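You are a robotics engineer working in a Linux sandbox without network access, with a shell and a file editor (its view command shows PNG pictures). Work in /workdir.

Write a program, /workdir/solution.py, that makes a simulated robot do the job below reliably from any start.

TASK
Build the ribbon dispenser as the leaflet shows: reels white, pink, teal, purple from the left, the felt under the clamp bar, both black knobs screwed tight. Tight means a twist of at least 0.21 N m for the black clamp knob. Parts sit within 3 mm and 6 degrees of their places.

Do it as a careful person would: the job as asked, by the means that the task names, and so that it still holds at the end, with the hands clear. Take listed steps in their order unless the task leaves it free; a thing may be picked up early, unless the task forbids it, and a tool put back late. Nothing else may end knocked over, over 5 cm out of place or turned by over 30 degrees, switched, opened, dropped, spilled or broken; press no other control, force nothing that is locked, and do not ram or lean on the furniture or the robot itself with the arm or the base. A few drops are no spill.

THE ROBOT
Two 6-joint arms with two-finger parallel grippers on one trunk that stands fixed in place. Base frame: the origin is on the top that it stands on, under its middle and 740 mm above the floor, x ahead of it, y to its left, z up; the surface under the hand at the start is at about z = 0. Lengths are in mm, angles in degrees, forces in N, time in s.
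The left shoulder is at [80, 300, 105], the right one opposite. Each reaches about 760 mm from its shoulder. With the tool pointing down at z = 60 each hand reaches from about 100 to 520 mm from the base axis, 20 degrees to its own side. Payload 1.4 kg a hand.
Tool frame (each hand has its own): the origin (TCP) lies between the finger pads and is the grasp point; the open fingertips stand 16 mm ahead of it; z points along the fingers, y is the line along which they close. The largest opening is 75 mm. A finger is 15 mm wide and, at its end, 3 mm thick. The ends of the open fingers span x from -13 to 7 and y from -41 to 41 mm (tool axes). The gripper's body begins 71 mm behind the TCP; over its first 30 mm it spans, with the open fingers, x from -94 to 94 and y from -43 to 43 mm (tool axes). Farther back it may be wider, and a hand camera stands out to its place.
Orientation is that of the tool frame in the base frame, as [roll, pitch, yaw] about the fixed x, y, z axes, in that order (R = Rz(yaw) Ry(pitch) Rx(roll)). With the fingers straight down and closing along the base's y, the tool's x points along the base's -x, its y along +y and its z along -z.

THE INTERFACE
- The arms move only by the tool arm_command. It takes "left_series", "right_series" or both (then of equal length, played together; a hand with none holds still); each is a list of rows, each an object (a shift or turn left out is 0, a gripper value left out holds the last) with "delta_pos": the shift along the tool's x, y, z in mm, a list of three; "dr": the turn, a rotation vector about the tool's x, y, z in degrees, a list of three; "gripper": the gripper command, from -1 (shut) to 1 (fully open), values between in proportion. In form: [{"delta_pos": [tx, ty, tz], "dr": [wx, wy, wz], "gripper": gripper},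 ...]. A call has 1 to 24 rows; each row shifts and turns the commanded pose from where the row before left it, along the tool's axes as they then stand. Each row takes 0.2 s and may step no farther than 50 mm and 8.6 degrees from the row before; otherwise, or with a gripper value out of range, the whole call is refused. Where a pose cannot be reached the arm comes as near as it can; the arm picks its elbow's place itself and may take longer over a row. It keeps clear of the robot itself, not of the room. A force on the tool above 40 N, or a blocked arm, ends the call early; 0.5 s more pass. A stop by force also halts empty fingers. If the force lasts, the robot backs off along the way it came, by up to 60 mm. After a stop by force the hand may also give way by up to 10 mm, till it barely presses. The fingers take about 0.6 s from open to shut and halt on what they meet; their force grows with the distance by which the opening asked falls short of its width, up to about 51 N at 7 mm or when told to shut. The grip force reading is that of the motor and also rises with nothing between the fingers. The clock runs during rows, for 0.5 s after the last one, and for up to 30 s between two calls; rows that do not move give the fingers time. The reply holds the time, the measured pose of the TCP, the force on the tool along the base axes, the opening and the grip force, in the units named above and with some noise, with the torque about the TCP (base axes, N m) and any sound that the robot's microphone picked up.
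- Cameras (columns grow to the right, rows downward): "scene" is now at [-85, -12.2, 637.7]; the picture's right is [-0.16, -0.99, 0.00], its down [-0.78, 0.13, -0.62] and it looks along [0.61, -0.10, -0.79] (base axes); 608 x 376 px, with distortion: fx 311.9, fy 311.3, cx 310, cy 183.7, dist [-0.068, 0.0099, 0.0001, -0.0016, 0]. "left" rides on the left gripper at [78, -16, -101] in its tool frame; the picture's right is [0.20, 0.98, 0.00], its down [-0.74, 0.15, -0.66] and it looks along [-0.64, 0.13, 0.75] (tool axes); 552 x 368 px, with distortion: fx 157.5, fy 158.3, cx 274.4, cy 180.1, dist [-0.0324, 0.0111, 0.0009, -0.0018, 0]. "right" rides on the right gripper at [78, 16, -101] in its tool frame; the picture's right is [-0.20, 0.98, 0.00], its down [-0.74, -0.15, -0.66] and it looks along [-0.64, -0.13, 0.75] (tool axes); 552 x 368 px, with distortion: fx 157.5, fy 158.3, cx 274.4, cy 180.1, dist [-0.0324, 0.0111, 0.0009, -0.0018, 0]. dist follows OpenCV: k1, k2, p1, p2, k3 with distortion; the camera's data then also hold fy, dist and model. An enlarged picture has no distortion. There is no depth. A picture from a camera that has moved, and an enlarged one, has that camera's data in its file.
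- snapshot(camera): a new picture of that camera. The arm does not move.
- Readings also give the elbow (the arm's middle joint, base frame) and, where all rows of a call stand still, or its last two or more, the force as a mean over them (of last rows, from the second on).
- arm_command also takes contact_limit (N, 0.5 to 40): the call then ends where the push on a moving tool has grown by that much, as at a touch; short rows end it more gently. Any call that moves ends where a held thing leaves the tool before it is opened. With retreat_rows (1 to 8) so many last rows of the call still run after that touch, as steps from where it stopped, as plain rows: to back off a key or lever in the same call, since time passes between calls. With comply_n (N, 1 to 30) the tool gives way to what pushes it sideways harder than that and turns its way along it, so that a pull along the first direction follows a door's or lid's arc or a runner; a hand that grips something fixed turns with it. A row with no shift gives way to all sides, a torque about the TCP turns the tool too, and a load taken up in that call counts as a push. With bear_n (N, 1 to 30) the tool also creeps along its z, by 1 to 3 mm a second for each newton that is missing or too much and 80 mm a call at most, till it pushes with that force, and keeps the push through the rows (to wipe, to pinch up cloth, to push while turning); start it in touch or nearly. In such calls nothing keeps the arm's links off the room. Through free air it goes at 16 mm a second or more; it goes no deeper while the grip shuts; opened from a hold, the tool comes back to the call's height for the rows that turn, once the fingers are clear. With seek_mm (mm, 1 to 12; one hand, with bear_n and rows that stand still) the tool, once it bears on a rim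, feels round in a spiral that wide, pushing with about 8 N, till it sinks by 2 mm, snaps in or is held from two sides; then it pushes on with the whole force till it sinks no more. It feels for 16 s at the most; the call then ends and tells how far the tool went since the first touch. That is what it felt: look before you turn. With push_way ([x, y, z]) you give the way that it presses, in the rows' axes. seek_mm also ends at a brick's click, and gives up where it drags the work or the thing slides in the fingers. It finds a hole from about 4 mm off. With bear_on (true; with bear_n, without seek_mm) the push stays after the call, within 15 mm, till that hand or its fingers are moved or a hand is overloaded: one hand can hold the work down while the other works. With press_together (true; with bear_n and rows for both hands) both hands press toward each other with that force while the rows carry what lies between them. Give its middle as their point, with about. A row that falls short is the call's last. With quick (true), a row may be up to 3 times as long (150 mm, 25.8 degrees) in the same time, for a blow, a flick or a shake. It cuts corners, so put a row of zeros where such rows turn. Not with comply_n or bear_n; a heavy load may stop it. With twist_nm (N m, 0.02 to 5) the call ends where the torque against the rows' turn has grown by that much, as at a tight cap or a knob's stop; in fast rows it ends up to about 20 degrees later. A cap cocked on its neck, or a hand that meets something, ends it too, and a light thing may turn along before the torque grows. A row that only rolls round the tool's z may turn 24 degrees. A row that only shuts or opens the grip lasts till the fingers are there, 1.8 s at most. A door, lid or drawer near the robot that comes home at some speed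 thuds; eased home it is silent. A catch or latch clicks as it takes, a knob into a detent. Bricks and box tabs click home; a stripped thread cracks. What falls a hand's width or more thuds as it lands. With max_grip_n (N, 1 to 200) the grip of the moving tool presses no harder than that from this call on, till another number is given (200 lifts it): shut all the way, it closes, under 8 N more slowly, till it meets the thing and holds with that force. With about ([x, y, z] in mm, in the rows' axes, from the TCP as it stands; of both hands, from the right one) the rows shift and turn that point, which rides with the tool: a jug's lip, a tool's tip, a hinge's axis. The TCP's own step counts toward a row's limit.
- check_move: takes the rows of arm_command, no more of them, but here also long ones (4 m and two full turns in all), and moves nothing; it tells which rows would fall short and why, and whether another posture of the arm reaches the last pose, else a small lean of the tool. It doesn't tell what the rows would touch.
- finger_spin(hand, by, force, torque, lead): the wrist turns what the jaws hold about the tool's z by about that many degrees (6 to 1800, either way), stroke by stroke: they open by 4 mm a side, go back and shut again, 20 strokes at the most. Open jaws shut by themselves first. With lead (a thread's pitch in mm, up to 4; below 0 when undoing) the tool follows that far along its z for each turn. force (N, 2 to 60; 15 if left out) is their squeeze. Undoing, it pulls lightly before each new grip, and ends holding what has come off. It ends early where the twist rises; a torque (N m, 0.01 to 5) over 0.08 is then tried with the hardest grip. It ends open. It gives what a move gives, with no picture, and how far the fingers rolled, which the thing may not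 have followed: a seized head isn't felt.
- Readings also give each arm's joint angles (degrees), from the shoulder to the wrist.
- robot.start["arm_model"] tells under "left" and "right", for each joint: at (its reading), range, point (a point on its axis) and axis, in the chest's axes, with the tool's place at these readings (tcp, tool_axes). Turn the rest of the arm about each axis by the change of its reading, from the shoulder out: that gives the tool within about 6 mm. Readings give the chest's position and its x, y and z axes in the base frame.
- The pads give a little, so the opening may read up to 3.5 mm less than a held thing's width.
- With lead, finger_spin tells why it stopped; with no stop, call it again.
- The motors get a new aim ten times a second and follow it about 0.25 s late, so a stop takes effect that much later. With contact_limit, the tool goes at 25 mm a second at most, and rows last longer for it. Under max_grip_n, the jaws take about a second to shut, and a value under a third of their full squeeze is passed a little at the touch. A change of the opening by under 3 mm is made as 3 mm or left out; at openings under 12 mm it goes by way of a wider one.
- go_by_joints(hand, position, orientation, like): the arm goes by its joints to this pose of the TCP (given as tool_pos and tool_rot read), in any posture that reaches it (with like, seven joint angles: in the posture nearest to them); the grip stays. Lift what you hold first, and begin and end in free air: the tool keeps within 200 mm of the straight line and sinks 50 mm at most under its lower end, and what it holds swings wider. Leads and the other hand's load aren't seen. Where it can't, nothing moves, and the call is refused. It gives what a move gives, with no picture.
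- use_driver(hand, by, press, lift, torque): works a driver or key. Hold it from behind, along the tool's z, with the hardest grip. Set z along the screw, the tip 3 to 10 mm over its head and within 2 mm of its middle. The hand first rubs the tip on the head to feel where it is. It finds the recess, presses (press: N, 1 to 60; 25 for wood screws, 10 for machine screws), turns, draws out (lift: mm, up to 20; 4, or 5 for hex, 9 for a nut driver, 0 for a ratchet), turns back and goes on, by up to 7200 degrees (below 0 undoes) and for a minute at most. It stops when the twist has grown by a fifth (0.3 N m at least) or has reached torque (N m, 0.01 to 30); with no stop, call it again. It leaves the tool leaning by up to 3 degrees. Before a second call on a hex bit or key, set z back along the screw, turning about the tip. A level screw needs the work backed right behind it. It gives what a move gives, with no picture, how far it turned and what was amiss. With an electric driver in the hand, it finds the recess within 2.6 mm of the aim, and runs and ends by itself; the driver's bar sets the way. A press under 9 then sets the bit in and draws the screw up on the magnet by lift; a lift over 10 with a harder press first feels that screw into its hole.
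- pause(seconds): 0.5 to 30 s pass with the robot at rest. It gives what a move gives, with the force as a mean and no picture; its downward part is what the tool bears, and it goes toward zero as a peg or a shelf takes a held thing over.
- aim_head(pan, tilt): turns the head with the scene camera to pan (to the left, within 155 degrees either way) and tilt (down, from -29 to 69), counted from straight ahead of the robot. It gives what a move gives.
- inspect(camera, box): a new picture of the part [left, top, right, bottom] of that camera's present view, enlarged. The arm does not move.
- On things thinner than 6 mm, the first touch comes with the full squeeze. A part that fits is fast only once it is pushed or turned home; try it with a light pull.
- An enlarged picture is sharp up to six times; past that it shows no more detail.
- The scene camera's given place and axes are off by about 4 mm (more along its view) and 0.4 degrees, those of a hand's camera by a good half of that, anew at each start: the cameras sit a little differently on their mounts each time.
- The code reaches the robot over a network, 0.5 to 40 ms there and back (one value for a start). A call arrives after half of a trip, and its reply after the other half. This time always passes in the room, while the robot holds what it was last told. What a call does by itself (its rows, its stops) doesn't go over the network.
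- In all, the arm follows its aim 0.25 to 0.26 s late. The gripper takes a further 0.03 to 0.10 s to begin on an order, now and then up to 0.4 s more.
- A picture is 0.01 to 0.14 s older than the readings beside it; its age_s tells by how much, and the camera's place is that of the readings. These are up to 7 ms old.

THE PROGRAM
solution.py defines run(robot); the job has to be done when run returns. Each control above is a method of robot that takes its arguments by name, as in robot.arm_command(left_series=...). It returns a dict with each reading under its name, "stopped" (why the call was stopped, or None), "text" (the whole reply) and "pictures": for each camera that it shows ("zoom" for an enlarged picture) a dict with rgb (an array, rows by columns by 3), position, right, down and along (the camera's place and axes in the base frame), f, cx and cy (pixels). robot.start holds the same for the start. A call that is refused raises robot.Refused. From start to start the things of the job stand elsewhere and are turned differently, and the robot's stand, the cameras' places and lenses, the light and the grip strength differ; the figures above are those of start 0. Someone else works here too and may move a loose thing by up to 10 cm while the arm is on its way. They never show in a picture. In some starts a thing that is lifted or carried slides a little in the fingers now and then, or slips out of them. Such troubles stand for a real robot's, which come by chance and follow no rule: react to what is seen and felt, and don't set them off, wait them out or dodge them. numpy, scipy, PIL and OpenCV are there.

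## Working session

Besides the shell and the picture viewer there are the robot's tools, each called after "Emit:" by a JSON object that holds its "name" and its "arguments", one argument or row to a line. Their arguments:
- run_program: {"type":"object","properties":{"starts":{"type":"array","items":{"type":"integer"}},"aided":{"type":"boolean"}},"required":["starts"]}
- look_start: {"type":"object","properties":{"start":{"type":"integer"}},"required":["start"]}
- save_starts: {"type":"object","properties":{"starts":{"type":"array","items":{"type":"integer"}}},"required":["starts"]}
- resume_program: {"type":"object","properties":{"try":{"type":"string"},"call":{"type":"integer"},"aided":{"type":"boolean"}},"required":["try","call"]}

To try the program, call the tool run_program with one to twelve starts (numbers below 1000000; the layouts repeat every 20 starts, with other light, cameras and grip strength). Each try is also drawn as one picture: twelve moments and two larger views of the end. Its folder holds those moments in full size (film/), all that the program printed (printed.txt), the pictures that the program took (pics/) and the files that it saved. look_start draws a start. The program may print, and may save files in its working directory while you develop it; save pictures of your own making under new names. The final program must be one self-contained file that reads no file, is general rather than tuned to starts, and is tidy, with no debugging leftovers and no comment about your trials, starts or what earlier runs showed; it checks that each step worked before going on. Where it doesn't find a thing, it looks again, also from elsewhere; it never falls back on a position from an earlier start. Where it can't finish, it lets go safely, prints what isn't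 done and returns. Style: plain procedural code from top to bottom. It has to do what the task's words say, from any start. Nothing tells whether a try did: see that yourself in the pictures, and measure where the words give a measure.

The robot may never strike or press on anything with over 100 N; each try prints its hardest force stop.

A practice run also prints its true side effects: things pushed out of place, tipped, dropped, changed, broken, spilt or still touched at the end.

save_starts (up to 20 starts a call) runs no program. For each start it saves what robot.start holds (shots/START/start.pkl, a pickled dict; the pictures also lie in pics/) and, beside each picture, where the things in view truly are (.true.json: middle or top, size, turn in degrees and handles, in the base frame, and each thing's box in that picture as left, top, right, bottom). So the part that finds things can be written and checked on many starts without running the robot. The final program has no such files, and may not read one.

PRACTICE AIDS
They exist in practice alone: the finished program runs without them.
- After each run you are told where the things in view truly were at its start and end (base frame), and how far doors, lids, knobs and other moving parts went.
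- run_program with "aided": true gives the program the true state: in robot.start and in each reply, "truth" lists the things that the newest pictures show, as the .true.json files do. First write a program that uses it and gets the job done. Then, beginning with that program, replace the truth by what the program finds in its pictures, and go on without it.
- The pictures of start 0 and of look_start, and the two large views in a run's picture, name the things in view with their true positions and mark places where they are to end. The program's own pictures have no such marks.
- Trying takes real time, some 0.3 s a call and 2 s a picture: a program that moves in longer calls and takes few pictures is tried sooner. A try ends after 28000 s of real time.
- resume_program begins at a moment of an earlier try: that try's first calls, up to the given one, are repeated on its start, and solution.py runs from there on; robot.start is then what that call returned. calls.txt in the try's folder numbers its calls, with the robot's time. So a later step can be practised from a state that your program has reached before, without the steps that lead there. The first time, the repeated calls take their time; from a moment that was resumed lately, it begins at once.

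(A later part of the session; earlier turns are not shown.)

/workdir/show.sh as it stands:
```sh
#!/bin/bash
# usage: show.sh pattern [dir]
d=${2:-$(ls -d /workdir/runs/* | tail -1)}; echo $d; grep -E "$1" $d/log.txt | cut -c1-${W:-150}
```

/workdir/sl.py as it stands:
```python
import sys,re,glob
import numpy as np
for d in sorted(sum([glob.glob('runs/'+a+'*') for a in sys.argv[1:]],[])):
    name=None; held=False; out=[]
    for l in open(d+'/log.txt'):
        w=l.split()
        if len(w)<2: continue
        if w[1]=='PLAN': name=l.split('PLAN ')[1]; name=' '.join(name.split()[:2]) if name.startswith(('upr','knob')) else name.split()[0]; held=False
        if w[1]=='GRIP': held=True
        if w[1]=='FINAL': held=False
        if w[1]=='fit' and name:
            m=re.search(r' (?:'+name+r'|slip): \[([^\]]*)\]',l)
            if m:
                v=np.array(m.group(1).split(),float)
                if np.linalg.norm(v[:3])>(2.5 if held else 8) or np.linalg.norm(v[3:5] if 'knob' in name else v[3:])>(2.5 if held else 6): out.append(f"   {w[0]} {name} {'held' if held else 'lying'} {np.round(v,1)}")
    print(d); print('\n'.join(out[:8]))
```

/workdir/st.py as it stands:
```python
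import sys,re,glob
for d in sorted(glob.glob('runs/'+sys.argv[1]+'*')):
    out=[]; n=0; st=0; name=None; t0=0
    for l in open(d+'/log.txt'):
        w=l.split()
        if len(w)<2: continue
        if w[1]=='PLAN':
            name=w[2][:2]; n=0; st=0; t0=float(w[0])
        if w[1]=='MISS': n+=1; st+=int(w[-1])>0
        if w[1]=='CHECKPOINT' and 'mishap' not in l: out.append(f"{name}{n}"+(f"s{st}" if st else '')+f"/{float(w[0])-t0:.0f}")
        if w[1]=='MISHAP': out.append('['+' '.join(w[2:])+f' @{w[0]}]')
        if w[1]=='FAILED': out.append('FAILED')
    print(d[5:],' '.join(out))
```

Emit:
{"name": "run_program", "arguments": {
  "starts": [43,50,49,55,53,41,42,46,27,20]
}}

```text
start 43: the program ran to its end; ended at 820 s after 705 calls; force stops 0; side effects: none; picture: runs/026_start43/film.png
truly, at the start (base frame, mm): wooden upright middle [327.0, 237.0, 47.0], turned -86.0 degrees; wooden upright middle [330.0, 191.0, 47.0], turned -86.0 degrees; wooden upright middle [333.0, 145.0, 47.0], turned -86.0 degrees; wooden upright middle [336.0, 99.0, 47.0], turned -86.0 degrees; wooden upright middle [339.0, 53.0, 47.0], turned -86.0 degrees; white lace reel middle [325.0, -425.0, 34.0], turned 0.0 degrees; pink ribbon reel middle [225.0, -515.0, 34.0], turned 0.0 degrees; teal ribbon reel middle [325.0, -515.0, 34.0], turned 0.0 degrees; green felt strip middle [188.0, 136.0, 19.0], turned -86.0 degrees; silver clamp bar middle [243.0, 140.0, 20.0], turned -86.0 degrees; black clamp knob middle [292.0, -336.0, 15.0], turned -99.0 degrees; black clamp knob middle [350.0, -363.0, 15.0], turned -68.0 degrees; purple sock middle [546.0, 307.0, 19.0], its own corners (two of the hem, then the upper outer ends) [[492.0, 277.0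, 3.0], [598.0, 326.0, 1.0], [564.0, 342.0, 2.0], [551.0, 343.0, 7.0]], the middle of its top edge [566.0, 320.0, 51.0], 38% lying open; dispenser leaflet middle [526.0, -148.0, 133.0], turned -87.0 degrees; purple sock middle [553.0, 377.0, 16.0], its own corners (two of the hem, then the upper outer ends) [[488.0, 361.0, 3.0], [571.0, 411.0, 9.0], [540.0, 426.0, 2.0], [585.0, 416.0, 19.0]], the middle of its top edge [586.0, 362.0, 15.0], 40% lying open; small pink lace top middle [552.0, 177.0, 31.0], its own corners (two of the hem, then the upper outer ends) [[568.0, 250.0, 10.0], [616.0, 85.0, 2.0], [547.0, 152.0, 1.0], [533.0, 173.0, 1.0]], the middle of its top edge [612.0, 147.0, 2.0], 15% lying open
truly, at the end (base frame, mm): wooden upright middle [293.0, -74.0, 51.0], turned -90.0 degrees; wooden upright middle [293.0, -117.0, 51.0], turned -90.0 degrees; wooden upright middle [293.0, -160.0, 51.0], turned -90.0 degrees; wooden upright middle [293.0, -203.0, 51.0], turned -91.0 degrees; wooden upright middle [293.0, -247.0, 51.0], turned -90.0 degrees; white lace reel middle [293.0, -95.0, 71.0], turned 0.0 degrees; pink ribbon reel middle [292.0, -138.0, 71.0], turned 0.0 degrees; teal ribbon reel middle [293.0, -182.0, 71.0], turned 0.0 degrees; purple ribbon reel middle [292.0, -225.0, 72.0], turned 1.0 degrees; green felt strip middle [209.0, -161.0, 26.0], turned -90.0 degrees; silver clamp bar middle [209.0, -160.0, 33.0], turned -90.0 degrees; black clamp knob middle [210.0, -56.0, 43.0], turned -125.0 degrees; black clamp knob middle [209.0, -264.0, 43.0], turned -117.0 degrees; board of reels middle [275.0, -445.0, 7.0], turned -90.0 degrees; dispenser base middle [264.0, -160.0, 25.0], turned -90.0 degrees; board of uprights middle [278.0, 142.0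, 8.0], turned -86.0 degrees
The dispenser is built.

start 50: the program ran to its end; ended at 892 s after 734 calls; force stops 0; side effects: none; picture: runs/026_start50/film.png
truly, at the start (base frame, mm): wooden upright middle [403.0, 213.0, 47.0], turned -94.0 degrees; wooden upright middle [400.0, 167.0, 47.0], turned -94.0 degrees; wooden upright middle [396.0, 121.0, 47.0], turned -94.0 degrees; wooden upright middle [393.0, 75.0, 47.0], turned -94.0 degrees; wooden upright middle [389.0, 29.0, 47.0], turned -94.0 degrees; white lace reel middle [383.0, -429.0, 34.0], turned -4.0 degrees; pink ribbon reel middle [277.0, -512.0, 34.0], turned -4.0 degrees; teal ribbon reel middle [377.0, -519.0, 34.0], turned -4.0 degrees; purple ribbon reel middle [283.0, -422.0, 34.0], turned -4.0 degrees; green felt strip middle [252.0, 132.0, 19.0], turned -94.0 degrees; silver clamp bar middle [306.0, 128.0, 20.0], turned -94.0 degrees; black clamp knob middle [149.0, -349.0, 7.0], turned 105.0 degrees; black clamp knob middle [384.0, -370.0, 15.0], turned -134.0 degrees; board of reels middle [332.0, -446.0, 7.0], turned -94.0 degrees; board of uprights middle [341.0, 125.0, 8.0], turned -94.0 degrees; purple sock middle [596.0, 307.0, 19.0], its own corners (two of the hem, then the upper outer ends) [[542.0, 277.0, 3.0], [648.0, 326.0, 1.0], [614.0, 342.0, 2.0], [601.0, 343.0, 7.0]], the middle of its top edge [616.0, 320.0, 51.0], 38% lying open
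truly, at the end (base frame, mm): wooden upright middle [344.0, -74.0, 51.0], turned -90.0 degrees; wooden upright middle [344.0, -117.0, 51.0], turned -90.0 degrees; wooden upright middle [344.0, -160.0, 51.0], turned -90.0 degrees; wooden upright middle [344.0, -203.0, 51.0], turned -90.0 degrees; wooden upright middle [344.0, -247.0, 51.0], turned -90.0 degrees; white lace reel middle [344.0, -96.0, 71.0], turned -180.0 degrees; pink ribbon reel middle [344.0, -139.0, 71.0], turned 0.0 degrees; teal ribbon reel middle [343.0, -182.0, 71.0], turned 0.0 degrees; purple ribbon reel middle [344.0, -225.0, 72.0], turned 13.0 degrees; green felt strip middle [260.0, -160.0, 26.0], turned -90.0 degrees; silver clamp bar middle [260.0, -161.0, 33.0], turned -90.0 degrees; black clamp knob middle [259.0, -264.0, 43.0], turned 157.0 degrees; black clamp knob middle [260.0, -56.0, 43.0], turned 141.0 degrees; board of reels middle [332.0, -446.0, 7.0], turned -94.0 degrees; dispenser base middle [314.0, -160.0, 25.0], turned -90.0 degrees; board of uprights middle [341.0, 125.0, 8.0], turned -94.0 degrees
The dispenser is built.

start 49: the program ran to its end; ended at 1002 s after 857 calls; force stops 0; side effects: none; picture: runs/026_start49/film.png
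truly, at the start (base frame, mm): wooden upright middle [400.0, 272.0, 47.0], turned -88.0 degrees; wooden upright middle [401.0, 226.0, 47.0], turned -88.0 degrees; wooden upright middle [402.0, 180.0, 47.0], turned -88.0 degrees; wooden upright middle [403.0, 134.0, 47.0], turned -88.0 degrees; wooden upright middle [405.0, 88.0, 47.0], turned -88.0 degrees; white lace reel middle [379.0, -375.0, 34.0], turned -1.0 degrees; pink ribbon reel middle [278.0, -463.0, 34.0], turned -1.0 degrees; teal ribbon reel middle [378.0, -465.0, 34.0], turned -1.0 degrees; purple ribbon reel middle [279.0, -373.0, 34.0], turned -1.0 degrees; green felt strip middle [257.0, 176.0, 19.0], turned -88.0 degrees; silver clamp bar middle [312.0, 178.0, 20.0], turned -88.0 degrees; black clamp knob middle [290.0, -303.0, 15.0], turned -91.0 degrees; black clamp knob middle [431.0, -269.0, 13.0], turned 172.0 degrees; board of uprights middle [347.0, 179.0, 8.0], turned -88.0 degrees; board of reels middle [329.0, -394.0, 7.0], turned -91.0 degrees; small pink lace top middle [602.0, 227.0, 31.0], its own corners (two of the hem, then the upper outer ends) [[618.0, 300.0, 10.0], [666.0, 135.0, 2.0], [597.0, 202.0, 1.0], [583.0, 223.0, 1.0]], the middle of its top edge [662.0, 197.0, 2.0], 15% lying open
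truly, at the end (base frame, mm): wooden upright middle [343.0, -24.0, 51.0], turned -90.0 degrees; wooden upright middle [343.0, -67.0, 51.0], turned -90.0 degrees; wooden upright middle [343.0, -110.0, 51.0], turned -90.0 degrees; wooden upright middle [343.0, -153.0, 51.0], turned -90.0 degrees; wooden upright middle [343.0, -197.0, 51.0], turned -90.0 degrees; white lace reel middle [343.0, -45.0, 72.0], turned 0.0 degrees; pink ribbon reel middle [344.0, -88.0, 71.0], turned -180.0 degrees; teal ribbon reel middle [344.0, -131.0, 72.0], turned 180.0 degrees; purple ribbon reel middle [343.0, -174.0, 72.0], turned 1.0 degrees; green felt strip middle [259.0, -110.0, 26.0], turned -90.0 degrees; silver clamp bar middle [260.0, -111.0, 33.0], turned -90.0 degrees; black clamp knob middle [260.0, -6.0, 43.0], turned -119.0 degrees; black clamp knob middle [259.0, -214.0, 43.0], turned 88.0 degrees; board of reels middle [329.0, -394.0, 7.0], turned -91.0 degrees; board of uprights middle [347.0, 179.0, 8.0], turned -88.0 degrees; dispenser base middle [314.0, -110.0, 25.0], turned -90.0 degrees
Trying again: the left arm was stopped on its way
The dispenser is built.

start 55: the program ran to its end; ended at 870 s after 732 calls; force stops 0; side effects: none; picture: runs/026_start55/film.png
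truly, at the start (base frame, mm): wooden upright middle [387.0, 319.0, 47.0], turned -88.0 degrees; wooden upright middle [388.0, 273.0, 47.0], turned -88.0 degrees; wooden upright middle [390.0, 227.0, 47.0], turned -88.0 degrees; wooden upright middle [391.0, 181.0, 47.0], turned -88.0 degrees; wooden upright middle [393.0, 135.0, 47.0], turned -88.0 degrees; white lace reel middle [378.0, -324.0, 34.0], turned -3.0 degrees; pink ribbon reel middle [273.0, -407.0, 34.0], turned -3.0 degrees; teal ribbon reel middle [373.0, -413.0, 34.0], turned -3.0 degrees; purple ribbon reel middle [278.0, -318.0, 34.0], turned -3.0 degrees; green felt strip middle [245.0, 222.0, 19.0], turned -88.0 degrees; silver clamp bar middle [300.0, 224.0, 20.0], turned -88.0 degrees; black clamp knob middle [268.0, -247.0, 15.0], turned 15.0 degrees; black clamp knob middle [438.0, -250.0, 13.0], turned 22.0 degrees; board of uprights middle [335.0, 225.0, 8.0], turned -88.0 degrees; board of reels middle [327.0, -341.0, 7.0], turned -93.0 degrees; small pink lace top middle [602.0, 277.0, 31.0], its own corners (two of the hem, then the upper outer ends) [[618.0, 350.0, 10.0], [666.0, 185.0, 2.0], [597.0, 252.0, 1.0], [583.0, 273.0, 1.0]], the middle of its top edge [662.0, 247.0, 2.0], 15% lying open
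truly, at the end (base frame, mm): wooden upright middle [343.0, 27.0, 51.0], turned -90.0 degrees; wooden upright middle [344.0, -16.0, 51.0], turned -90.0 degrees; wooden upright middle [343.0, -60.0, 51.0], turned -90.0 degrees; wooden upright middle [344.0, -103.0, 51.0], turned -90.0 degrees; wooden upright middle [343.0, -147.0, 51.0], turned -90.0 degrees; white lace reel middle [343.0, 5.0, 71.0], turned 0.0 degrees; pink ribbon reel middle [343.0, -39.0, 71.0], turned 0.0 degrees; teal ribbon reel middle [343.0, -81.0, 71.0], turned 0.0 degrees; purple ribbon reel middle [344.0, -125.0, 72.0], turned 0.0 degrees; green felt strip middle [260.0, -60.0, 26.0], turned -90.0 degrees; silver clamp bar middle [260.0, -60.0, 33.0], turned -90.0 degrees; black clamp knob middle [260.0, 44.0, 43.0], turned -12.0 degrees; black clamp knob middle [259.0, -164.0, 43.0], turned -28.0 degrees; board of reels middle [327.0, -341.0, 7.0], turned -93.0 degrees; board of uprights middle [335.0, 225.0, 8.0], turned -88.0 degrees
The dispenser is built.

start 53: the program ran to its end; ended at 983 s after 826 calls; force stops 0; side effects: none; picture: runs/026_start53/film.png
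truly, at the start (base frame, mm): wooden upright middle [383.0, 322.0, 47.0], turned -85.0 degrees; wooden upright middle [387.0, 276.0, 47.0], turned -85.0 degrees; wooden upright middle [391.0, 231.0, 47.0], turned -85.0 degrees; wooden upright middle [395.0, 185.0, 47.0], turned -85.0 degrees; wooden upright middle [399.0, 139.0, 47.0], turned -85.0 degrees; white lace reel middle [378.0, -334.0, 34.0], turned -2.0 degrees; pink ribbon reel middle [275.0, -421.0, 34.0], turned -2.0 degrees; teal ribbon reel middle [375.0, -424.0, 34.0], turned -2.0 degrees; purple ribbon reel middle [278.0, -331.0, 34.0], turned -2.0 degrees; green felt strip middle [247.0, 217.0, 19.0], turned -85.0 degrees; silver clamp bar middle [301.0, 222.0, 20.0], turned -85.0 degrees; black clamp knob middle [240.0, -257.0, 15.0], turned 155.0 degrees; black clamp knob middle [383.0, -272.0, 15.0], turned -154.0 degrees; board of uprights middle [336.0, 226.0, 8.0], turned -85.0 degrees; board of reels middle [327.0, -353.0, 7.0], turned -92.0 degrees; small pink lace top middle [602.0, 277.0, 31.0], its own corners (two of the hem, then the upper outer ends) [[618.0, 350.0, 10.0], [666.0, 185.0, 2.0], [597.0, 252.0, 1.0], [583.0, 273.0, 1.0]], the middle of its top edge [662.0, 247.0, 2.0], 15% lying open
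truly, at the end (base frame, mm): wooden upright middle [344.0, 27.0, 51.0], turned -90.0 degrees; wooden upright middle [344.0, -17.0, 51.0], turned -90.0 degrees; wooden upright middle [343.0, -60.0, 51.0], turned -90.0 degrees; wooden upright middle [343.0, -103.0, 51.0], turned -90.0 degrees; wooden upright middle [343.0, -147.0, 51.0], turned -90.0 degrees; white lace reel middle [344.0, 4.0, 71.0], turned -1.0 degrees; pink ribbon reel middle [343.0, -38.0, 72.0], turned 0.0 degrees; teal ribbon reel middle [343.0, -82.0, 71.0], turned 0.0 degrees; purple ribbon reel middle [343.0, -125.0, 71.0], turned 0.0 degrees; green felt strip middle [260.0, -60.0, 26.0], turned -91.0 degrees; silver clamp bar middle [260.0, -60.0, 33.0], turned -91.0 degrees; black clamp knob middle [260.0, 44.0, 43.0], turned 127.0 degrees; black clamp knob middle [259.0, -164.0, 43.0], turned 136.0 degrees; board of reels middle [327.0, -353.0, 7.0], turned -92.0 degrees; board of uprights middle [336.0, 226.0, 8.0], turned -85.0 degrees
Trying again: upright 4 does not go in
The dispenser is built.

start 41: the program ran to its end; ended at 879 s after 743 calls; force stops 0; side effects: none; picture: runs/026_start41/film.png
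truly, at the start (base frame, mm): wooden upright middle [405.0, 322.0, 47.0], turned -93.0 degrees; wooden upright middle [403.0, 276.0, 47.0], turned -93.0 degrees; wooden upright middle [401.0, 230.0, 47.0], turned -93.0 degrees; wooden upright middle [398.0, 184.0, 47.0], turned -93.0 degrees; wooden upright middle [396.0, 138.0, 47.0], turned -93.0 degrees; white lace reel middle [379.0, -312.0, 34.0], turned 7.0 degrees; pink ribbon reel middle [291.0, -413.0, 34.0], turned 7.0 degrees; teal ribbon reel middle [390.0, -401.0, 34.0], turned 7.0 degrees; purple ribbon reel middle [280.0, -324.0, 34.0], turned 7.0 degrees; green felt strip middle [256.0, 237.0, 19.0], turned -93.0 degrees; silver clamp bar middle [311.0, 234.0, 20.0], turned -93.0 degrees; black clamp knob middle [172.0, -248.0, 7.0], turned 124.0 degrees; black clamp knob middle [360.0, -243.0, 15.0], turned -83.0 degrees; board of uprights middle [346.0, 232.0, 8.0], turned -93.0 degrees; board of reels middle [332.0, -338.0, 7.0], turned -83.0 degrees; small pink lace top middle [602.0, 277.0, 31.0], its own corners (two of the hem, then the upper outer ends) [[618.0, 350.0, 10.0], [666.0, 185.0, 2.0], [597.0, 252.0, 1.0], [583.0, 273.0, 1.0]], the middle of its top edge [662.0, 247.0, 2.0], 15% lying open
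truly, at the end (base frame, mm): wooden upright middle [344.0, 26.0, 51.0], turned -90.0 degrees; wooden upright middle [344.0, -17.0, 51.0], turned -90.0 degrees; wooden upright middle [344.0, -60.0, 51.0], turned -90.0 degrees; wooden upright middle [344.0, -104.0, 51.0], turned -91.0 degrees; wooden upright middle [344.0, -147.0, 51.0], turned -90.0 degrees; white lace reel middle [344.0, 5.0, 71.0], turned 0.0 degrees; pink ribbon reel middle [343.0, -39.0, 71.0], turned 0.0 degrees; teal ribbon reel middle [343.0, -81.0, 72.0], turned 0.0 degrees; purple ribbon reel middle [344.0, -125.0, 71.0], turned 0.0 degrees; green felt strip middle [260.0, -60.0, 26.0], turned -90.0 degrees; silver clamp bar middle [259.0, -61.0, 33.0], turned -90.0 degrees; black clamp knob middle [260.0, -164.0, 43.0], turned 123.0 degrees; black clamp knob middle [260.0, 44.0, 43.0], turned -107.0 degrees; board of reels middle [332.0, -338.0, 7.0], turned -83.0 degrees; board of uprights middle [346.0, 232.0, 8.0], turned -93.0 degrees
The dispenser is built.

start 42: the program ran to its end; ended at 556 s after 508 calls; force stops 0; side effects: none; picture: runs/026_start42/film.png
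truly, at the start (base frame, mm): wooden upright middle [326.0, 324.0, 47.0], turned -85.0 degrees; wooden upright middle [330.0, 278.0, 47.0], turned -85.0 degrees; wooden upright middle [334.0, 232.0, 47.0], turned -85.0 degrees; wooden upright middle [338.0, 186.0, 47.0], turned -85.0 degrees; wooden upright middle [342.0, 140.0, 47.0], turned -85.0 degrees; white lace reel middle [325.0, -325.0, 34.0], turned 0.0 degrees; teal ribbon reel middle [325.0, -415.0, 34.0], turned 0.0 degrees; purple ribbon reel middle [225.0, -325.0, 34.0], turned 0.0 degrees; green felt strip middle [190.0, 219.0, 19.0], turned -85.0 degrees; silver clamp bar middle [245.0, 224.0, 20.0], turned -85.0 degrees; black clamp knob middle [129.0, -247.0, 7.0], turned 57.0 degrees; black clamp knob middle [306.0, -246.0, 15.0], turned 47.0 degrees; board of uprights middle [279.0, 227.0, 8.0], turned -85.0 degrees; small pink lace top middle [552.0, 277.0, 31.0], its own corners (two of the hem, then the upper outer ends) [[568.0, 350.0, 10.0], [616.0, 185.0, 2.0], [547.0, 252.0, 1.0], [533.0, 273.0, 1.0]], the middle of its top edge [612.0, 247.0, 2.0], 15% lying open; board of reels middle [275.0, -345.0, 7.0], turned -90.0 degrees; green shorts middle [546.0, -388.0, 37.0], its own corners (two of the hem, then the upper outer ends) [[508.0, -364.0, 1.0], [527.0, -450.0, 2.0], [577.0, -412.0, 2.0], [592.0, -363.0, 1.0]], the middle of its top edge [638.0, -382.0, 6.0], 24% lying open
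truly, at the end (base frame, mm): wooden upright middle [326.0, 324.0, 47.0], turned -85.0 degrees; wooden upright middle [330.0, 278.0, 47.0], turned -85.0 degrees; wooden upright middle [334.0, 232.0, 47.0], turned -85.0 degrees; wooden upright middle [338.0, 186.0, 47.0], turned -85.0 degrees; wooden upright middle [342.0, 140.0, 47.0], turned -85.0 degrees; white lace reel middle [325.0, -325.0, 34.0], turned 0.0 degrees; pink ribbon reel middle [225.0, -415.0, 34.0], turned 0.0 degrees; teal ribbon reel middle [325.0, -415.0, 34.0], turned 0.0 degrees; purple ribbon reel middle [225.0, -325.0, 34.0], turned 0.0 degrees; green felt strip middle [125.0, 456.0, 3.0], turned -14.0 degrees; silver clamp bar middle [245.0, 224.0, 20.0], turned -85.0 degrees; black clamp knob middle [129.0, -247.0, 7.0], turned 57.0 degrees; black clamp knob middle [306.0, -246.0, 15.0], turned 47.0 degrees; board of reels middle [275.0, -345.0, 7.0], turned -90.0 degrees; green shorts middle [546.0, -388.0, 37.0], its own corners (two of the hem, then the upper outer ends) [[508.0, -364.0, 1.0], [527.0, -450.0, 2.0], [577.0, -412.0, 2.0], [592.0, -363.0, 1.0]], the middle of its top edge [638.0, -382.0, 6.0], 24% lying open; board of uprights middle [279.0, 227.0, 8.0], turned -85.0 degrees
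Trying again: felt does not go in
Trying again: the left arm was stopped on its way
Trying again: felt is nowhere to be seen
Trying again: felt is nowhere to be seen
Trying again: felt is nowhere to be seen
Trying again: felt is nowhere to be seen
Trying again: felt is nowhere to be seen
Stopped: felt could not be put in
Not done: felt, bar, knob 1, knob 2, upright 1, upright 2, upright 3, upright 4, upright 5, white, pink, teal, purple

start 46: the program ran to its end; ended at 980 s after 845 calls; force stops 0; side effects: none; picture: runs/026_start46/film.png
truly, at the start (base frame, mm): wooden upright middle [389.0, 329.0, 47.0], turned -96.0 degrees; wooden upright middle [384.0, 284.0, 47.0], turned -96.0 degrees; wooden upright middle [380.0, 238.0, 47.0], turned -96.0 degrees; wooden upright middle [375.0, 192.0, 47.0], turned -96.0 degrees; wooden upright middle [370.0, 146.0, 47.0], turned -96.0 degrees; white lace reel middle [373.0, -309.0, 34.0], turned 0.0 degrees; pink ribbon reel middle [274.0, -399.0, 34.0], turned 0.0 degrees; teal ribbon reel middle [374.0, -399.0, 34.0], turned 0.0 degrees; purple ribbon reel middle [273.0, -309.0, 34.0], turned 0.0 degrees; green felt strip middle [235.0, 253.0, 19.0], turned -96.0 degrees; silver clamp bar middle [290.0, 247.0, 20.0], turned -96.0 degrees; black clamp knob middle [213.0, -254.0, 11.0], turned 29.0 degrees; black clamp knob middle [363.0, -239.0, 15.0], turned -90.0 degrees; board of uprights middle [325.0, 243.0, 8.0], turned -96.0 degrees; board of reels middle [323.0, -329.0, 7.0], turned -90.0 degrees; small pink lace top middle [602.0, 277.0, 31.0], its own corners (two of the hem, then the upper outer ends) [[618.0, 350.0, 10.0], [666.0, 185.0, 2.0], [597.0, 252.0, 1.0], [583.0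, 273.0, 1.0]], the middle of its top edge [662.0, 247.0, 2.0], 15% lying open
truly, at the end (base frame, mm): wooden upright middle [344.0, 26.0, 51.0], turned -90.0 degrees; wooden upright middle [344.0, -16.0, 51.0], turned -90.0 degrees; wooden upright middle [344.0, -60.0, 51.0], turned -90.0 degrees; wooden upright middle [344.0, -103.0, 51.0], turned -90.0 degrees; wooden upright middle [343.0, -147.0, 51.0], turned -90.0 degrees; white lace reel middle [344.0, 5.0, 71.0], turned -1.0 degrees; pink ribbon reel middle [343.0, -38.0, 71.0], turned 0.0 degrees; teal ribbon reel middle [344.0, -82.0, 71.0], turned 0.0 degrees; purple ribbon reel middle [344.0, -124.0, 72.0], turned 0.0 degrees; green felt strip middle [259.0, -60.0, 26.0], turned -90.0 degrees; silver clamp bar middle [260.0, -60.0, 33.0], turned -90.0 degrees; black clamp knob middle [260.0, -164.0, 43.0], turned -61.0 degrees; black clamp knob middle [260.0, 44.0, 43.0], turned -118.0 degrees; board of reels middle [323.0, -329.0, 7.0], turned -90.0 degrees; board of uprights middle [325.0, 243.0, 8.0], turned -96.0 degrees
The dispenser is built.

start 27: the program ran to its end; ended at 917 s after 810 calls; force stops 0; side effects: none; picture: runs/026_start27/film.png
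truly, at the start (base frame, mm): wooden upright middle [387.0, 337.0, 47.0], turned -84.0 degrees; wooden upright middle [392.0, 291.0, 47.0], turned -84.0 degrees; wooden upright middle [396.0, 245.0, 47.0], turned -84.0 degrees; wooden upright middle [401.0, 200.0, 47.0], turned -84.0 degrees; wooden upright middle [406.0, 154.0, 47.0], turned -84.0 degrees; white lace reel middle [384.0, -319.0, 34.0], turned -2.0 degrees; pink ribbon reel middle [281.0, -406.0, 34.0], turned -2.0 degrees; teal ribbon reel middle [381.0, -409.0, 34.0], turned -2.0 degrees; purple ribbon reel middle [284.0, -316.0, 34.0], turned -2.0 degrees; green felt strip middle [252.0, 231.0, 19.0], turned -84.0 degrees; silver clamp bar middle [307.0, 236.0, 20.0], turned -84.0 degrees; black clamp knob middle [211.0, -236.0, 7.0], turned 96.0 degrees; black clamp knob middle [420.0, -224.0, 15.0], turned 136.0 degrees; board of uprights middle [342.0, 240.0, 8.0], turned -84.0 degrees; board of reels middle [333.0, -337.0, 7.0], turned -92.0 degrees; small pink lace top middle [602.0, 277.0, 31.0], its own corners (two of the hem, then the upper outer ends) [[618.0, 350.0, 10.0], [666.0, 185.0, 2.0], [597.0, 252.0, 1.0], [583.0, 273.0, 1.0]], the middle of its top edge [662.0, 247.0, 2.0], 15% lying open
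truly, at the end (base frame, mm): wooden upright middle [344.0, 26.0, 51.0], turned -90.0 degrees; wooden upright middle [343.0, -17.0, 51.0], turned -90.0 degrees; wooden upright middle [344.0, -60.0, 51.0], turned -91.0 degrees; wooden upright middle [343.0, -103.0, 51.0], turned -90.0 degrees; wooden upright middle [343.0, -147.0, 51.0], turned -90.0 degrees; white lace reel middle [343.0, 5.0, 71.0], turned 0.0 degrees; pink ribbon reel middle [343.0, -38.0, 71.0], turned 0.0 degrees; teal ribbon reel middle [343.0, -81.0, 71.0], turned -1.0 degrees; purple ribbon reel middle [343.0, -125.0, 72.0], turned 0.0 degrees; green felt strip middle [260.0, -60.0, 26.0], turned -91.0 degrees; silver clamp bar middle [260.0, -60.0, 33.0], turned -91.0 degrees; black clamp knob middle [259.0, -164.0, 43.0], turned 78.0 degrees; black clamp knob middle [260.0, 44.0, 43.0], turned 105.0 degrees; board of reels middle [333.0, -337.0, 7.0], turned -92.0 degrees; board of uprights middle [341.0, 240.0, 8.0], turned -84.0 degrees
The dispenser is built.

start 20: the program ran to its end; ended at 888 s after 749 calls; force stops 0; side effects: none; picture: runs/026_start20/film.png
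truly, at the start (base frame, mm): wooden upright middle [385.0, 336.0, 47.0], turned -90.0 degrees; wooden upright middle [385.0, 290.0, 47.0], turned -90.0 degrees; wooden upright middle [386.0, 244.0, 47.0], turned -90.0 degrees; wooden upright middle [386.0, 198.0, 47.0], turned -90.0 degrees; wooden upright middle [386.0, 152.0, 47.0], turned -90.0 degrees; white lace reel middle [383.0, -320.0, 34.0], turned 2.0 degrees; pink ribbon reel middle [287.0, -414.0, 34.0], turned 2.0 degrees; teal ribbon reel middle [387.0, -410.0, 34.0], turned 2.0 degrees; purple ribbon reel middle [283.0, -324.0, 34.0], turned 2.0 degrees; green felt strip middle [241.0, 244.0, 19.0], turned -90.0 degrees; silver clamp bar middle [296.0, 244.0, 20.0], turned -90.0 degrees; black clamp knob middle [314.0, -262.0, 15.0], turned -170.0 degrees; black clamp knob middle [408.0, -225.0, 15.0], turned -130.0 degrees; board of uprights middle [331.0, 244.0, 8.0], turned -90.0 degrees; board of reels middle [334.0, -342.0, 7.0], turned -88.0 degrees; small pink lace top middle [602.0, 277.0, 31.0], its own corners (two of the hem, then the upper outer ends) [[618.0, 350.0, 10.0], [666.0, 185.0, 2.0], [597.0, 252.0, 1.0], [583.0, 273.0, 1.0]], the middle of its top edge [662.0, 247.0, 2.0], 15% lying open
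truly, at the end (base frame, mm): wooden upright middle [344.0, 27.0, 51.0], turned -90.0 degrees; wooden upright middle [343.0, -16.0, 51.0], turned -90.0 degrees; wooden upright middle [343.0, -60.0, 51.0], turned -90.0 degrees; wooden upright middle [343.0, -103.0, 51.0], turned -90.0 degrees; wooden upright middle [343.0, -146.0, 51.0], turned -90.0 degrees; white lace reel middle [343.0, 5.0, 71.0], turned 0.0 degrees; pink ribbon reel middle [343.0, -38.0, 71.0], turned 0.0 degrees; teal ribbon reel middle [343.0, -81.0, 72.0], turned 0.0 degrees; purple ribbon reel middle [343.0, -124.0, 72.0], turned 2.0 degrees; green felt strip middle [260.0, -60.0, 26.0], turned -90.0 degrees; silver clamp bar middle [259.0, -60.0, 33.0], turned -90.0 degrees; black clamp knob middle [260.0, -164.0, 43.0], turned 133.0 degrees; black clamp knob middle [260.0, 44.0, 43.0], turned -150.0 degrees; board of reels middle [334.0, -342.0, 7.0], turned -88.0 degrees; board of uprights middle [331.0, 244.0, 8.0], turned -90.0 degrees
Trying again: knob 1 is jammed above the bar
The dispenser is built.
```

```bash
cd /workdir; python3 st.py 026; grep -h WORK runs/026*/log.txt | sed "s/upright /u/g; s/'//g" | cut -c1-220; grep -h "FINAL purple" runs/026_start50/log.txt; python3 sl.py 026 | cut -c1-90
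```

```text
026_start20 fe9s2/60 ba11/45 kn8/202 [knob 1 is jammed above the bar @497.7] kn4s1/207 up8/47 up15/55 up5/30 up8/38 up4/29 wh8/46 pi8/39 te7/39 pu7/34
026_start27 fe36s4/140 ba8/35 kn8/203 kn4/177 up20/77 up5/29 up4/28 up4/27 up7/31 wh9/48 pi8/39 te7/37 pu6/30
026_start41 fe8s1/58 ba9s1/38 kn5/196 kn4/181 up20/78 up5/30 up8/40 up3/24 up7/33 wh13/59 pi9/51 te7/38 pu7/36
026_start42 [felt does not go in @272.9] [the left arm was stopped on its way @281.2] [felt is nowhere to be seen @330.7] [felt is nowhere to be seen @385.8] [felt is nowhere to be seen @440.9] [felt is nowhere to be seen @497.1] [felt is nowhere to be seen @553.8] FAILED
026_start43 fe24s7/111 ba5/29 kn6/190 kn4/174 up3/27 up4/27 up8/40 up4/27 up5/30 wh7/40 pi6/34 te6/35 pu7/34
026_start46 fe12s1/71 ba10s1/45 kn14/214 kn4/191 up27/95 up22/76 up6/33 up8/35 up8/39 wh7/39 pi9/41 te8/45 pu8/38
026_start49 fe27s8/123 [the left arm was stopped on its way @151.4] ba11s4/57 kn8/200 kn13/208 up5/31 up19/72 up5/32 up3/27 up4/30 wh8/55 pi10/42 te7/39 pu9/45
026_start50 fe6/56 ba8/39 kn4/187 kn3/194 up4/27 up3/24 up16/67 up6/35 up8/37 wh5/40 pi7/47 te7/39 pu8/47
026_start53 fe21s5/101 ba7/37 kn8/198 kn4/179 [upright 4 does not go in @634.2] up42/162 up4/31 up5/31 up8/35 up4/27 wh7/42 pi7/44 te8/39 pu8/42
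026_start55 fe18s4/88 ba7s1/38 kn4/186 kn3/184 up12/55 up7/35 up5/30 up9/40 up6/29 wh9/46 pi6/36 te7/38 pu9/49
 888.5 WORK {base: 0.89, felt: 1.0, bar: 0.99, knob 1: 0.74, knob 2: 0.72, u1: 0.83, u2: 0.95, u3: 0.86, u4: 0.75, u5: 0.82, white: 0.82, pink: 0.96, teal: 0.92, purple: 0.94}
 916.7 WORK {base: 0.65, felt: 0.98, bar: 0.97, knob 1: 0.76, knob 2: 0.82, u1: 0.92, u2: 0.95, u3: 0.93, u4: 0.93, u5: 0.46, white: 0.87, pink: 0.95, teal: 0.93, purple: 0.97}
 879.4 WORK {base: 0.97, felt: 1.0, bar: 1.0, knob 1: 0.84, knob 2: 0.82, u1: 0.95, u2: 0.94, u3: 0.59, u4: 0.91, u5: 0.95, white: 0.71, pink: 0.96, teal: 0.95, purple: 0.97}
 819.8 WORK {base: 0.92, felt: 1.0, bar: 0.98, knob 1: 0.88, knob 2: 0.55, u1: 0.92, u2: 0.95, u3: 0.96, u4: 0.93, u5: 0.74, white: 0.68, teal: 0.93, purple: 0.95, pink: 0.91}
 979.7 WORK {base: 0.96, felt: 1.0, bar: 1.0, knob 1: 0.8, knob 2: 0.82, u1: 0.95, u2: 0.8, u3: 0.91, u4: 0.95, u5: 0.61, white: 0.92, pink: 0.95, teal: 0.94, purple: 0.96}
1001.5 WORK {base: 0.98, felt: 0.82, bar: 0.97, knob 1: 0.65, knob 2: 0.78, u1: 0.95, u2: 0.42, u3: 0.78, u4: 0.66, u5: 0.96, white: 0.69, pink: 0.93, teal: 0.91, purple: 0.98}
 891.9 WORK {base: 0.86, felt: 0.37, bar: 0.99, knob 1: 0.52, u1: 0.95, u2: 0.72, u3: 0.85, u4: 0.75, u5: 0.95, white: 0.74, teal: 0.93, purple: 0.53, knob 2: 0.77, pink: 0.65}
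 982.8 WORK {base: 0.88, felt: 1.0, bar: 0.99, knob 1: 0.8, knob 2: 0.89, u1: 0.95, u2: 0.89, u3: 0.86, u4: 0.88, u5: 0.7, white: 0.81, pink: 0.96, teal: 0.93, purple: 0.97}
 870.3 WORK {base: 0.97, felt: 1.0, bar: 1.0, knob 1: 0.82, knob 2: 0.61, u1: 0.95, u2: 0.93, u3: 0.87, u4: 0.97, u5: 0.67, white: 0.82, pink: 0.96, teal: 0.97, purple: 0.95}
 887.4 FINAL purple [ 0.15  0.15 -1.26 -0.45  0.   -0.1 ] 0.97
runs/026_start20
   547.5 upright 4 held [ 6.8 -0.5  5.3  0.  -4.   0. ]
runs/026_start27
   591.6 upright 4 held [ 1.2 -0.1 -0.1 -0.3 -2.9  0. ]
   896.6 purple held [ 1.  -0.1  6.2 -0.6 -1.5  0.1]
runs/026_start41
   618.0 upright 4 held [ 1.1 -0.   0.5  0.3 -4.7 -0.1]
   672.8 upright 3 held [ 0.6  0.1  1.3  0.2 -3.6  0.4]
   855.6 purple held [ 1.5 -0.   4.8 -0.4  1.5  0. ]
runs/026_start42

runs/026_start43
   558.9 upright 2 held [ 0.9 -0.1  0.7  0.5 -4.1 -0.1]
   689.5 white held [ 1.7 -0.   6.2 -0.8  2.   0.2]
   729.0 pink held [ 1.  -0.1  3.8 -0.6  0.9 -0.2]
   775.0 teal held [ 1.2  0.1  1.4 -0.   2.7  0. ]
runs/026_start46

runs/026_start49
   638.3 upright 5 held [ 7.1 -0.2  3.5  0.7 -7.9  0.4]
   642.2 upright 5 held [ 2.8 -0.4  4.  -0.2 -5.8 -0.4]
runs/026_start50
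   671.7 upright 4 held [ 0.8  0.9 -2.4  0.9 -1.9  0.2]
runs/026_start53

runs/026_start55
   609.4 upright 1 held [ 4.6 -0.3  5.8 -0.2 -5.6 -0. ]
   613.5 upright 1 held [-0.5  0.4  2.7  0.3  1.5  0.1]
   619.2 upright 1 held [ 0.7  0.   0.9 -0.2 -3.9  0.1]
   718.0 white held [ 1.5 -0.1  5.8 -0.5  1.5  0.1]
   762.2 pink held [ 1.3  0.   4.2 -0.2  1.   0.1]
   843.6 purple held [ 1.2  0.3  1.5 -0.2  2.5  0.2]
```

```bash
cd /workdir; W=130 ./show.sh "MISS|MISHAP|FAILED|PLAN|FINAL|HELD|travel" runs/026_start42 | awk 'NR<14 || NR>58' | head -60
```

```text
runs/026_start42
   6.6 travel left z 152 150 clear 30.0 room 11.4
   9.4 travel right z 152 150 clear 30.0 room 11.4
  12.1 PLAN felt -0.0 left tilt 5 pick [ 3.7  -4.08 84.63]
  12.1 travel left z 150 76 clear 30.0 room 10.3
  44.1 HELD felt [ 0.46 -0.6  -1.53  1.21 -1.43  0.09]
  44.1 travel left z 92 92 clear 20.3 room 16.6
  51.5 MISS [-5.43 -1.25 -3.97  2.56 -0.07  0.44] 6.9 hover 0
  54.4 MISS [ 1.25  1.98 -5.32  1.05 -1.29  0.19] 2.2 hover 0
  57.1 MISS [ 2.36 -2.16 -5.79  0.71 -0.91 -0.06] 2.7 hover 0
  60.0 MISS [-0.05 -0.12 -1.83  0.14 -0.37  0.02] 0.1 hover 0
  61.4 MISS [-0.44 -0.3   2.58 -0.31 -0.43 -0.35] 3.1 dip 0
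  66.5 MISS [-1.    0.51  0.52 -0.11 -0.02  0.19] 1.5 hover 0
 197.6 MISS [-0.32 -0.09  4.47 -0.15 -0.77 -0.33] 4.7 lower 0
 198.8 MISS [-0.33 -0.08  4.47 -0.12 -0.8  -0.32] 4.7 lower 0
 203.8 MISS [-0.52  0.06  4.48 -1.41 -0.96 -0.18] 7.0 lower 1
 208.8 MISS [ 0.15 -0.07  4.32 -1.17 -1.31 -0.11] 6.4 lower 2
 213.9 MISS [-0.46  0.08  4.51 -1.41 -0.9  -0.38] 7.1 lower 3
 219.9 MISS [ 0.79  1.22 -1.59  0.6   0.53  0.28] 1.4 hover 0
 222.4 MISS [ 0.14  0.    0.54 -0.12  0.03  0.09] 0.3 hover 0
 224.1 MISS [-0.05 -0.75  0.24 -0.26 -0.15  0.12] 0.7 dip 0
 225.8 MISS [ 0.04 -0.33 13.35 -0.83 -0.45 -0.12] 14.9 lower 0
 227.3 MISS [-0.26 -0.32 12.18 -0.7  -0.52 -0.32] 13.4 lower 0
 232.2 MISS [ 0.8  -0.03 10.43  0.18 -0.43 -0.16] 10.8 lower 1
 233.8 MISS [ 0.76 -0.08  5.21  2.   -0.5  -0.16] 8.8 lower 0
 235.0 MISS [ 0.74 -0.02  4.91  2.11 -1.22 -0.18] 8.7 lower 0
 240.0 MISS [ 0.34 -0.04  5.06  0.85 -1.28 -0.25] 6.6 lower 1
 245.0 MISS [ 0.25 -0.08  5.24 -0.21 -1.52 -0.14] 5.6 lower 2
 250.1 MISS [ 0.18  0.04  5.27 -1.16 -1.35 -0.05] 7.4 lower 3
 256.3 MISS [-1.21 -0.99  0.92  0.69 -0.13 -0.14] 1.6 hover 0
 258.8 MISS [ 0.4   0.75 -2.35  0.21  0.32 -0.22] 0.9 hover 0
 261.4 MISS [-0.46  0.14  0.61  0.17 -0.09  0.29] 1.1 hover 0
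 263.8 MISS [ 0.45  1.24 -0.99  0.22 -0.06 -0.1 ] 1.4 hover 0
 266.3 MISS [-0.08 -1.46 -0.03 -0.12 -0.34  0.06] 1.6 hover 0
 268.7 MISS [0.43 1.   1.59 0.12 0.26 0.12] 1.1 hover 0
 270.3 MISS [ 0.07  0.1   4.42 -0.39 -0.04 -0.12] 5.1 dip 0
 272.9 MISHAP felt does not go in
 274.7 travel left z 144 150 clear 16.1 room 4.2
 281.2 MISHAP the left arm was stopped on its way
 282.2 travel right z 151 190 clear 30.0 room 4.7
 292.4 travel right z 188 150 clear 30.0 room 4.9
 301.8 travel left z 178 178 clear 20.7 room 5.3
 305.5 travel left z 181 160 clear 30.0 room 9.9
 311.8 travel left z 150 190 clear 30.0 room 14.5
 317.7 travel left z 194 180 clear 24.5 room 6.9
 327.5 travel right z 149 170 clear 30.0 room 11.4
 330.7 MISHAP felt is nowhere to be seen
 330.7 travel right z 181 150 clear 30.0 room 11.5
 336.1 travel right z 151 190 clear 30.0 room 4.9
 346.5 travel right z 182 150 clear 30.0 room 5.0
 356.2 travel left z 181 181 clear 22.7 room 4.6
 359.9 travel left z 184 160 clear 30.0 room 9.9
 366.5 travel left z 157 190 clear 30.0 room 14.5
 372.8 travel left z 194 180 clear 24.4 room 7.0
 382.6 travel right z 149 170 clear 30.0 room 11.6
 385.8 MISHAP felt is nowhere to be seen
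 385.8 travel right z 179 150 clear 30.0 room 11.5
 391.5 travel right z 152 190 clear 30.0 room 4.6
 402.1 travel right z 184 150 clear 30.0 room 4.9
 411.6 travel left z 179 179 clear 21.6 room 5.1
```

```bash
cd /workdir; awk '$1>44 && $1<135' runs/026_start42/log.txt | grep -E "MISS|send" | sed 's/send left//; s/ w .*//' | cut -c1-140 | head -90
```

```text
  44.1  4 at [184.79 234.62  62.35] lag [ 0.94 -0.58  1.02 -0.11 -0.28 -0.15] F [0.1, 0.6, -1.7]
  48.2  16 at [213.24 -40.75  95.36] lag [ -2.46  -2.8  -12.12   0.48   0.51  -0.31] F [3.4, -6.1, 8.6]
  51.5  8 at [207.17 -46.51  69.37] lag [  0.85  -0.97 -10.22  -0.07  -0.19  -0.79] F [1.9, -3.6, 5.9]
  51.5 MISS [-5.43 -1.25 -3.97  2.56 -0.07  0.44] 6.9 hover 0
  54.4  9 at [211.1  -43.23  67.62] lag [ 0.3  -2.01 -6.41 -0.13 -0.32 -0.71] F [2.3, -2.5, 3.7]
  54.4 MISS [ 1.25  1.98 -5.32  1.05 -1.29  0.19] 2.2 hover 0
  57.1  8 at [212.54 -47.46  66.02] lag [-1.59  0.31 -1.35 -0.09 -0.13 -0.45] F [2.3, -2.4, 1.8]
  57.1 MISS [ 2.36 -2.16 -5.79  0.71 -0.91 -0.06] 2.7 hover 0
  60.0  9 at [210.62 -45.89  68.16] lag [-1.73  0.96  0.23 -0.31 -0.11 -0.46] F [2.4, -3.2, 1.3]
  60.0 MISS [-0.05 -0.12 -1.83  0.14 -0.37  0.02] 0.1 hover 0
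  61.4  2 at [211.05 -45.71  62.13] lag [-2.17  0.91 -1.9  -0.15  0.26 -0.09] F [1.1, -3.0, 2.5]
  61.4 MISS [-0.44 -0.3   2.58 -0.31 -0.43 -0.35] 3.1 dip 0
  63.9  7 at [209.71 -46.18  67.37] lag [-1.83  0.76  0.63 -0.21 -0.21 -0.05] F [1.3, -2.7, 0.4]
  66.5  8 at [209.54 -45.76  69.83] lag [-0.69  0.16 -0.23 -0.33 -0.23 -0.32] F [0.4, -1.6, 1.5]
  66.5 MISS [-1.    0.51  0.52 -0.11 -0.02  0.19] 1.5 hover 0
  69.0  7 at [210.78 -46.59  67.18] lag [-0.7   0.43  1.6  -0.32 -0.4  -0.18] F [-1.1, 3.0, -0.6]
  69.0 MISS [ 0.03 -0.05 -1.32 -0.1   0.25 -0.2 ] 0.4 hover 0
  70.7  3 at [211.65 -46.66  62.37] lag [-1.58  0.66 -1.53 -0.02 -0.25 -0.04] F [0.2, 0.4, -0.3]
  70.7 MISS [ 0.72 -0.32  3.26 -0.41 -0.13 -0.16] 4.0 dip 0
  73.4  8 at [210.99 -46.36  70.88] lag [-0.9   0.33 -2.1  -0.22 -0.11 -0.22] F [1.5, -2.5, 1.0]
  75.9  7 at [211.91 -45.33  66.52] lag [-1.93 -1.36 -0.16 -0.11 -0.35 -0.62] F [3.4, -8.5, 1.3]
  75.9 MISS [ 1.05  1.58 -2.06  0.07  0.25  0.53] 2.2 hover 0
  78.6  8 at [209.87 -49.02  68.69] lag [-0.92  0.48 -0.03 -0.08 -0.21 -0.2 ] F [2.3, -2.7, 1.6]
  78.6 MISS [-0.92 -1.52  0.8   0.1   0.13 -0.23] 1.7 hover 0
  81.0  7 at [211.12 -47.02  67.58] lag [-1.14  0.23  0.83 -0.28 -0.33 -0.47] F [2.0, -3.1, 0.9]
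  81.0 MISS [ 0.2   0.26 -1.04  0.23  0.12  0.26] 0.7 hover 0
  82.7  3 at [210.45 -47.15  60.43] lag [-0.66  0.23 -0.53 -0.22 -0.26 -0.56] F [0.9, -1.5, 1.3]
  82.7 MISS [-0.37 -0.05  1.39 -0.04 -0.04  0.11] 1.5 dip 0
  84.2  2 at [210.5  -47.06  55.69] lag [-0.74  0.57 -3.25 -0.15 -0.2  -0.5 ] F [2.7, -5.9, 2.6]
  84.2 MISS [-0.32 -0.41 17.81 -0.29 -0.16 -0.  ] 18.3 lower 0
  85.6  2 at [210.75 -46.54  52.31] lag [-0.98 -0.03 -4.55  0.01 -0.17 -0.57] F [1.5, -3.7, 1.5]
  85.6 MISS [-0.44 -0.1  14.32 -0.41 -0.13 -0.06] 15.1 lower 0
  86.8  1 at [209.84 -47.45  50.08] lag [-0.09  0.83 -5.9   0.23 -0.21 -0.31] F [0.4, -1.0, 2.5]
  86.8 MISS [-0.43 -0.51 12.5  -0.19 -0.14 -0.15] 12.8 lower 0
  88.0  1 at [210.62 -46.91  50.19] lag [-0.84  0.6  -8.19 -0.1  -0.2  -0.32] F [1.2, -2.2, 2.9]
  88.0 MISS [-0.41 -0.55 12.49 -0.14 -0.13 -0.14] 12.7 lower 0
  93.1  20 at [211.48 -46.51  50.09] lag [-1.76  0.34 -5.11  0.47  0.51 -0.26] F [-1.9, 4.3, 0.6]
  93.1 MISS [-0.37 -0.52 13.24  0.1  -0.9  -0.3 ] 13.4 lower 1
  98.1  20 at [211.21 -46.2   47.35] lag [-1.39  0.07 -2.02 -0.02  0.22 -0.3 ] F [-1.1, 1.7, -1.0]
  98.1 MISS [-0.3  -0.06 10.2   0.29 -1.12 -0.2 ] 10.7 lower 2
  99.5  2 at [210.87 -46.8   43.03] lag [-0.97  0.46 -4.   -0.18  0.29 -0.28] F [1.4, -7.5, 2.8]
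  99.5 MISS [-0.36 -0.18  5.75  0.16 -0.75 -0.15] 6.0 lower 0
 100.7  1 at [210.3  -46.72  41.55] lag [-0.37  0.55 -4.69 -0.15 -0.18 -0.42] F [-0.1, -0.2, 2.5]
 100.7 MISS [-0.39 -0.01  4.49 -0.26 -0.21 -0.19] 5.0 lower 0
 105.7  20 at [210.2  -46.65  41.34] lag [-0.28  0.38 -4.55  0.02 -0.25 -0.28] F [1.4, -2.7, 2.2]
 105.7 MISS [-0.42  0.01  4.7  -0.73 -0.26 -0.19] 6.0 lower 1
 110.7  20 at [209.88 -46.83  41.29] lag [ 0.06  0.46 -4.56  0.11 -0.33 -0.26] F [0.8, -0.3, 0.5]
 110.7 MISS [-0.03  0.13  4.49 -1.44 -0.24 -0.31] 7.1 lower 2
 115.7  20 at [211.15 -45.94  40.71] lag [-1.18 -0.42 -3.85  0.29  0.06 -0.11] F [-1.8, 2.0, -1.1]
 115.7 MISS [-0.27  0.28  4.51 -1.72 -0.63 -0.44] 7.6 lower 3
 119.3  13 at [210.74 -46.37  68.74] lag [-0.54  0.03 -0.77  0.02 -0.04 -0.11] F [-3.4, 10.1, -3.4]
 121.7  7 at [210.56 -46.12  66.88] lag [ 0.19 -0.4  -0.23 -0.19 -0.2  -0.36] F [4.7, -3.6, 2.8]
 121.7 MISS [-0.7   0.22 -1.17  0.36  0.09  0.16] 1.1 hover 0
 124.1  7 at [212.89 -46.04  70.11] lag [-1.46 -0.63 -2.62 -0.15 -0.1  -0.35] F [1.4, -3.7, 0.1]
 124.1 MISS [ 1.73  0.46  1.95 -0.   -0.07 -0.04] 2.0 hover 0
 126.5  7 at [209.68 -46.91  65.54] lag [ 0.12 -0.2  -0.47 -0.35 -0.22 -0.59] F [-0.3, 4.5, -2.5]
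 126.5 MISS [-1.37 -0.61 -2.22  0.17  0.13  0.3 ] 2.1 hover 0
 129.1  8 at [211.66 -45.22  67.18] lag [-0.32 -1.14  0.08 -0.32 -0.26 -0.31] F [1.0, -2.4, 0.3]
 129.1 MISS [-0.05  0.86 -0.04  0.05  0.1  -0.32] 1.0 hover 0
 130.7  3 at [211.22 -47.1   62.58] lag [-0.33 -0.49 -4.2   0.02 -0.16  0.09] F [-1.2, 4.9, 0.4]
 130.7 MISS [ 0.42 -0.59  4.52 -0.4  -0.12 -0.38] 5.2 dip 0
 133.3  8 at [212.91 -45.77  67.64] lag [-1.42 -0.74  0.18 -0.22 -0.16 -0.32] F [-0.8, 0.9, -1.4]
```

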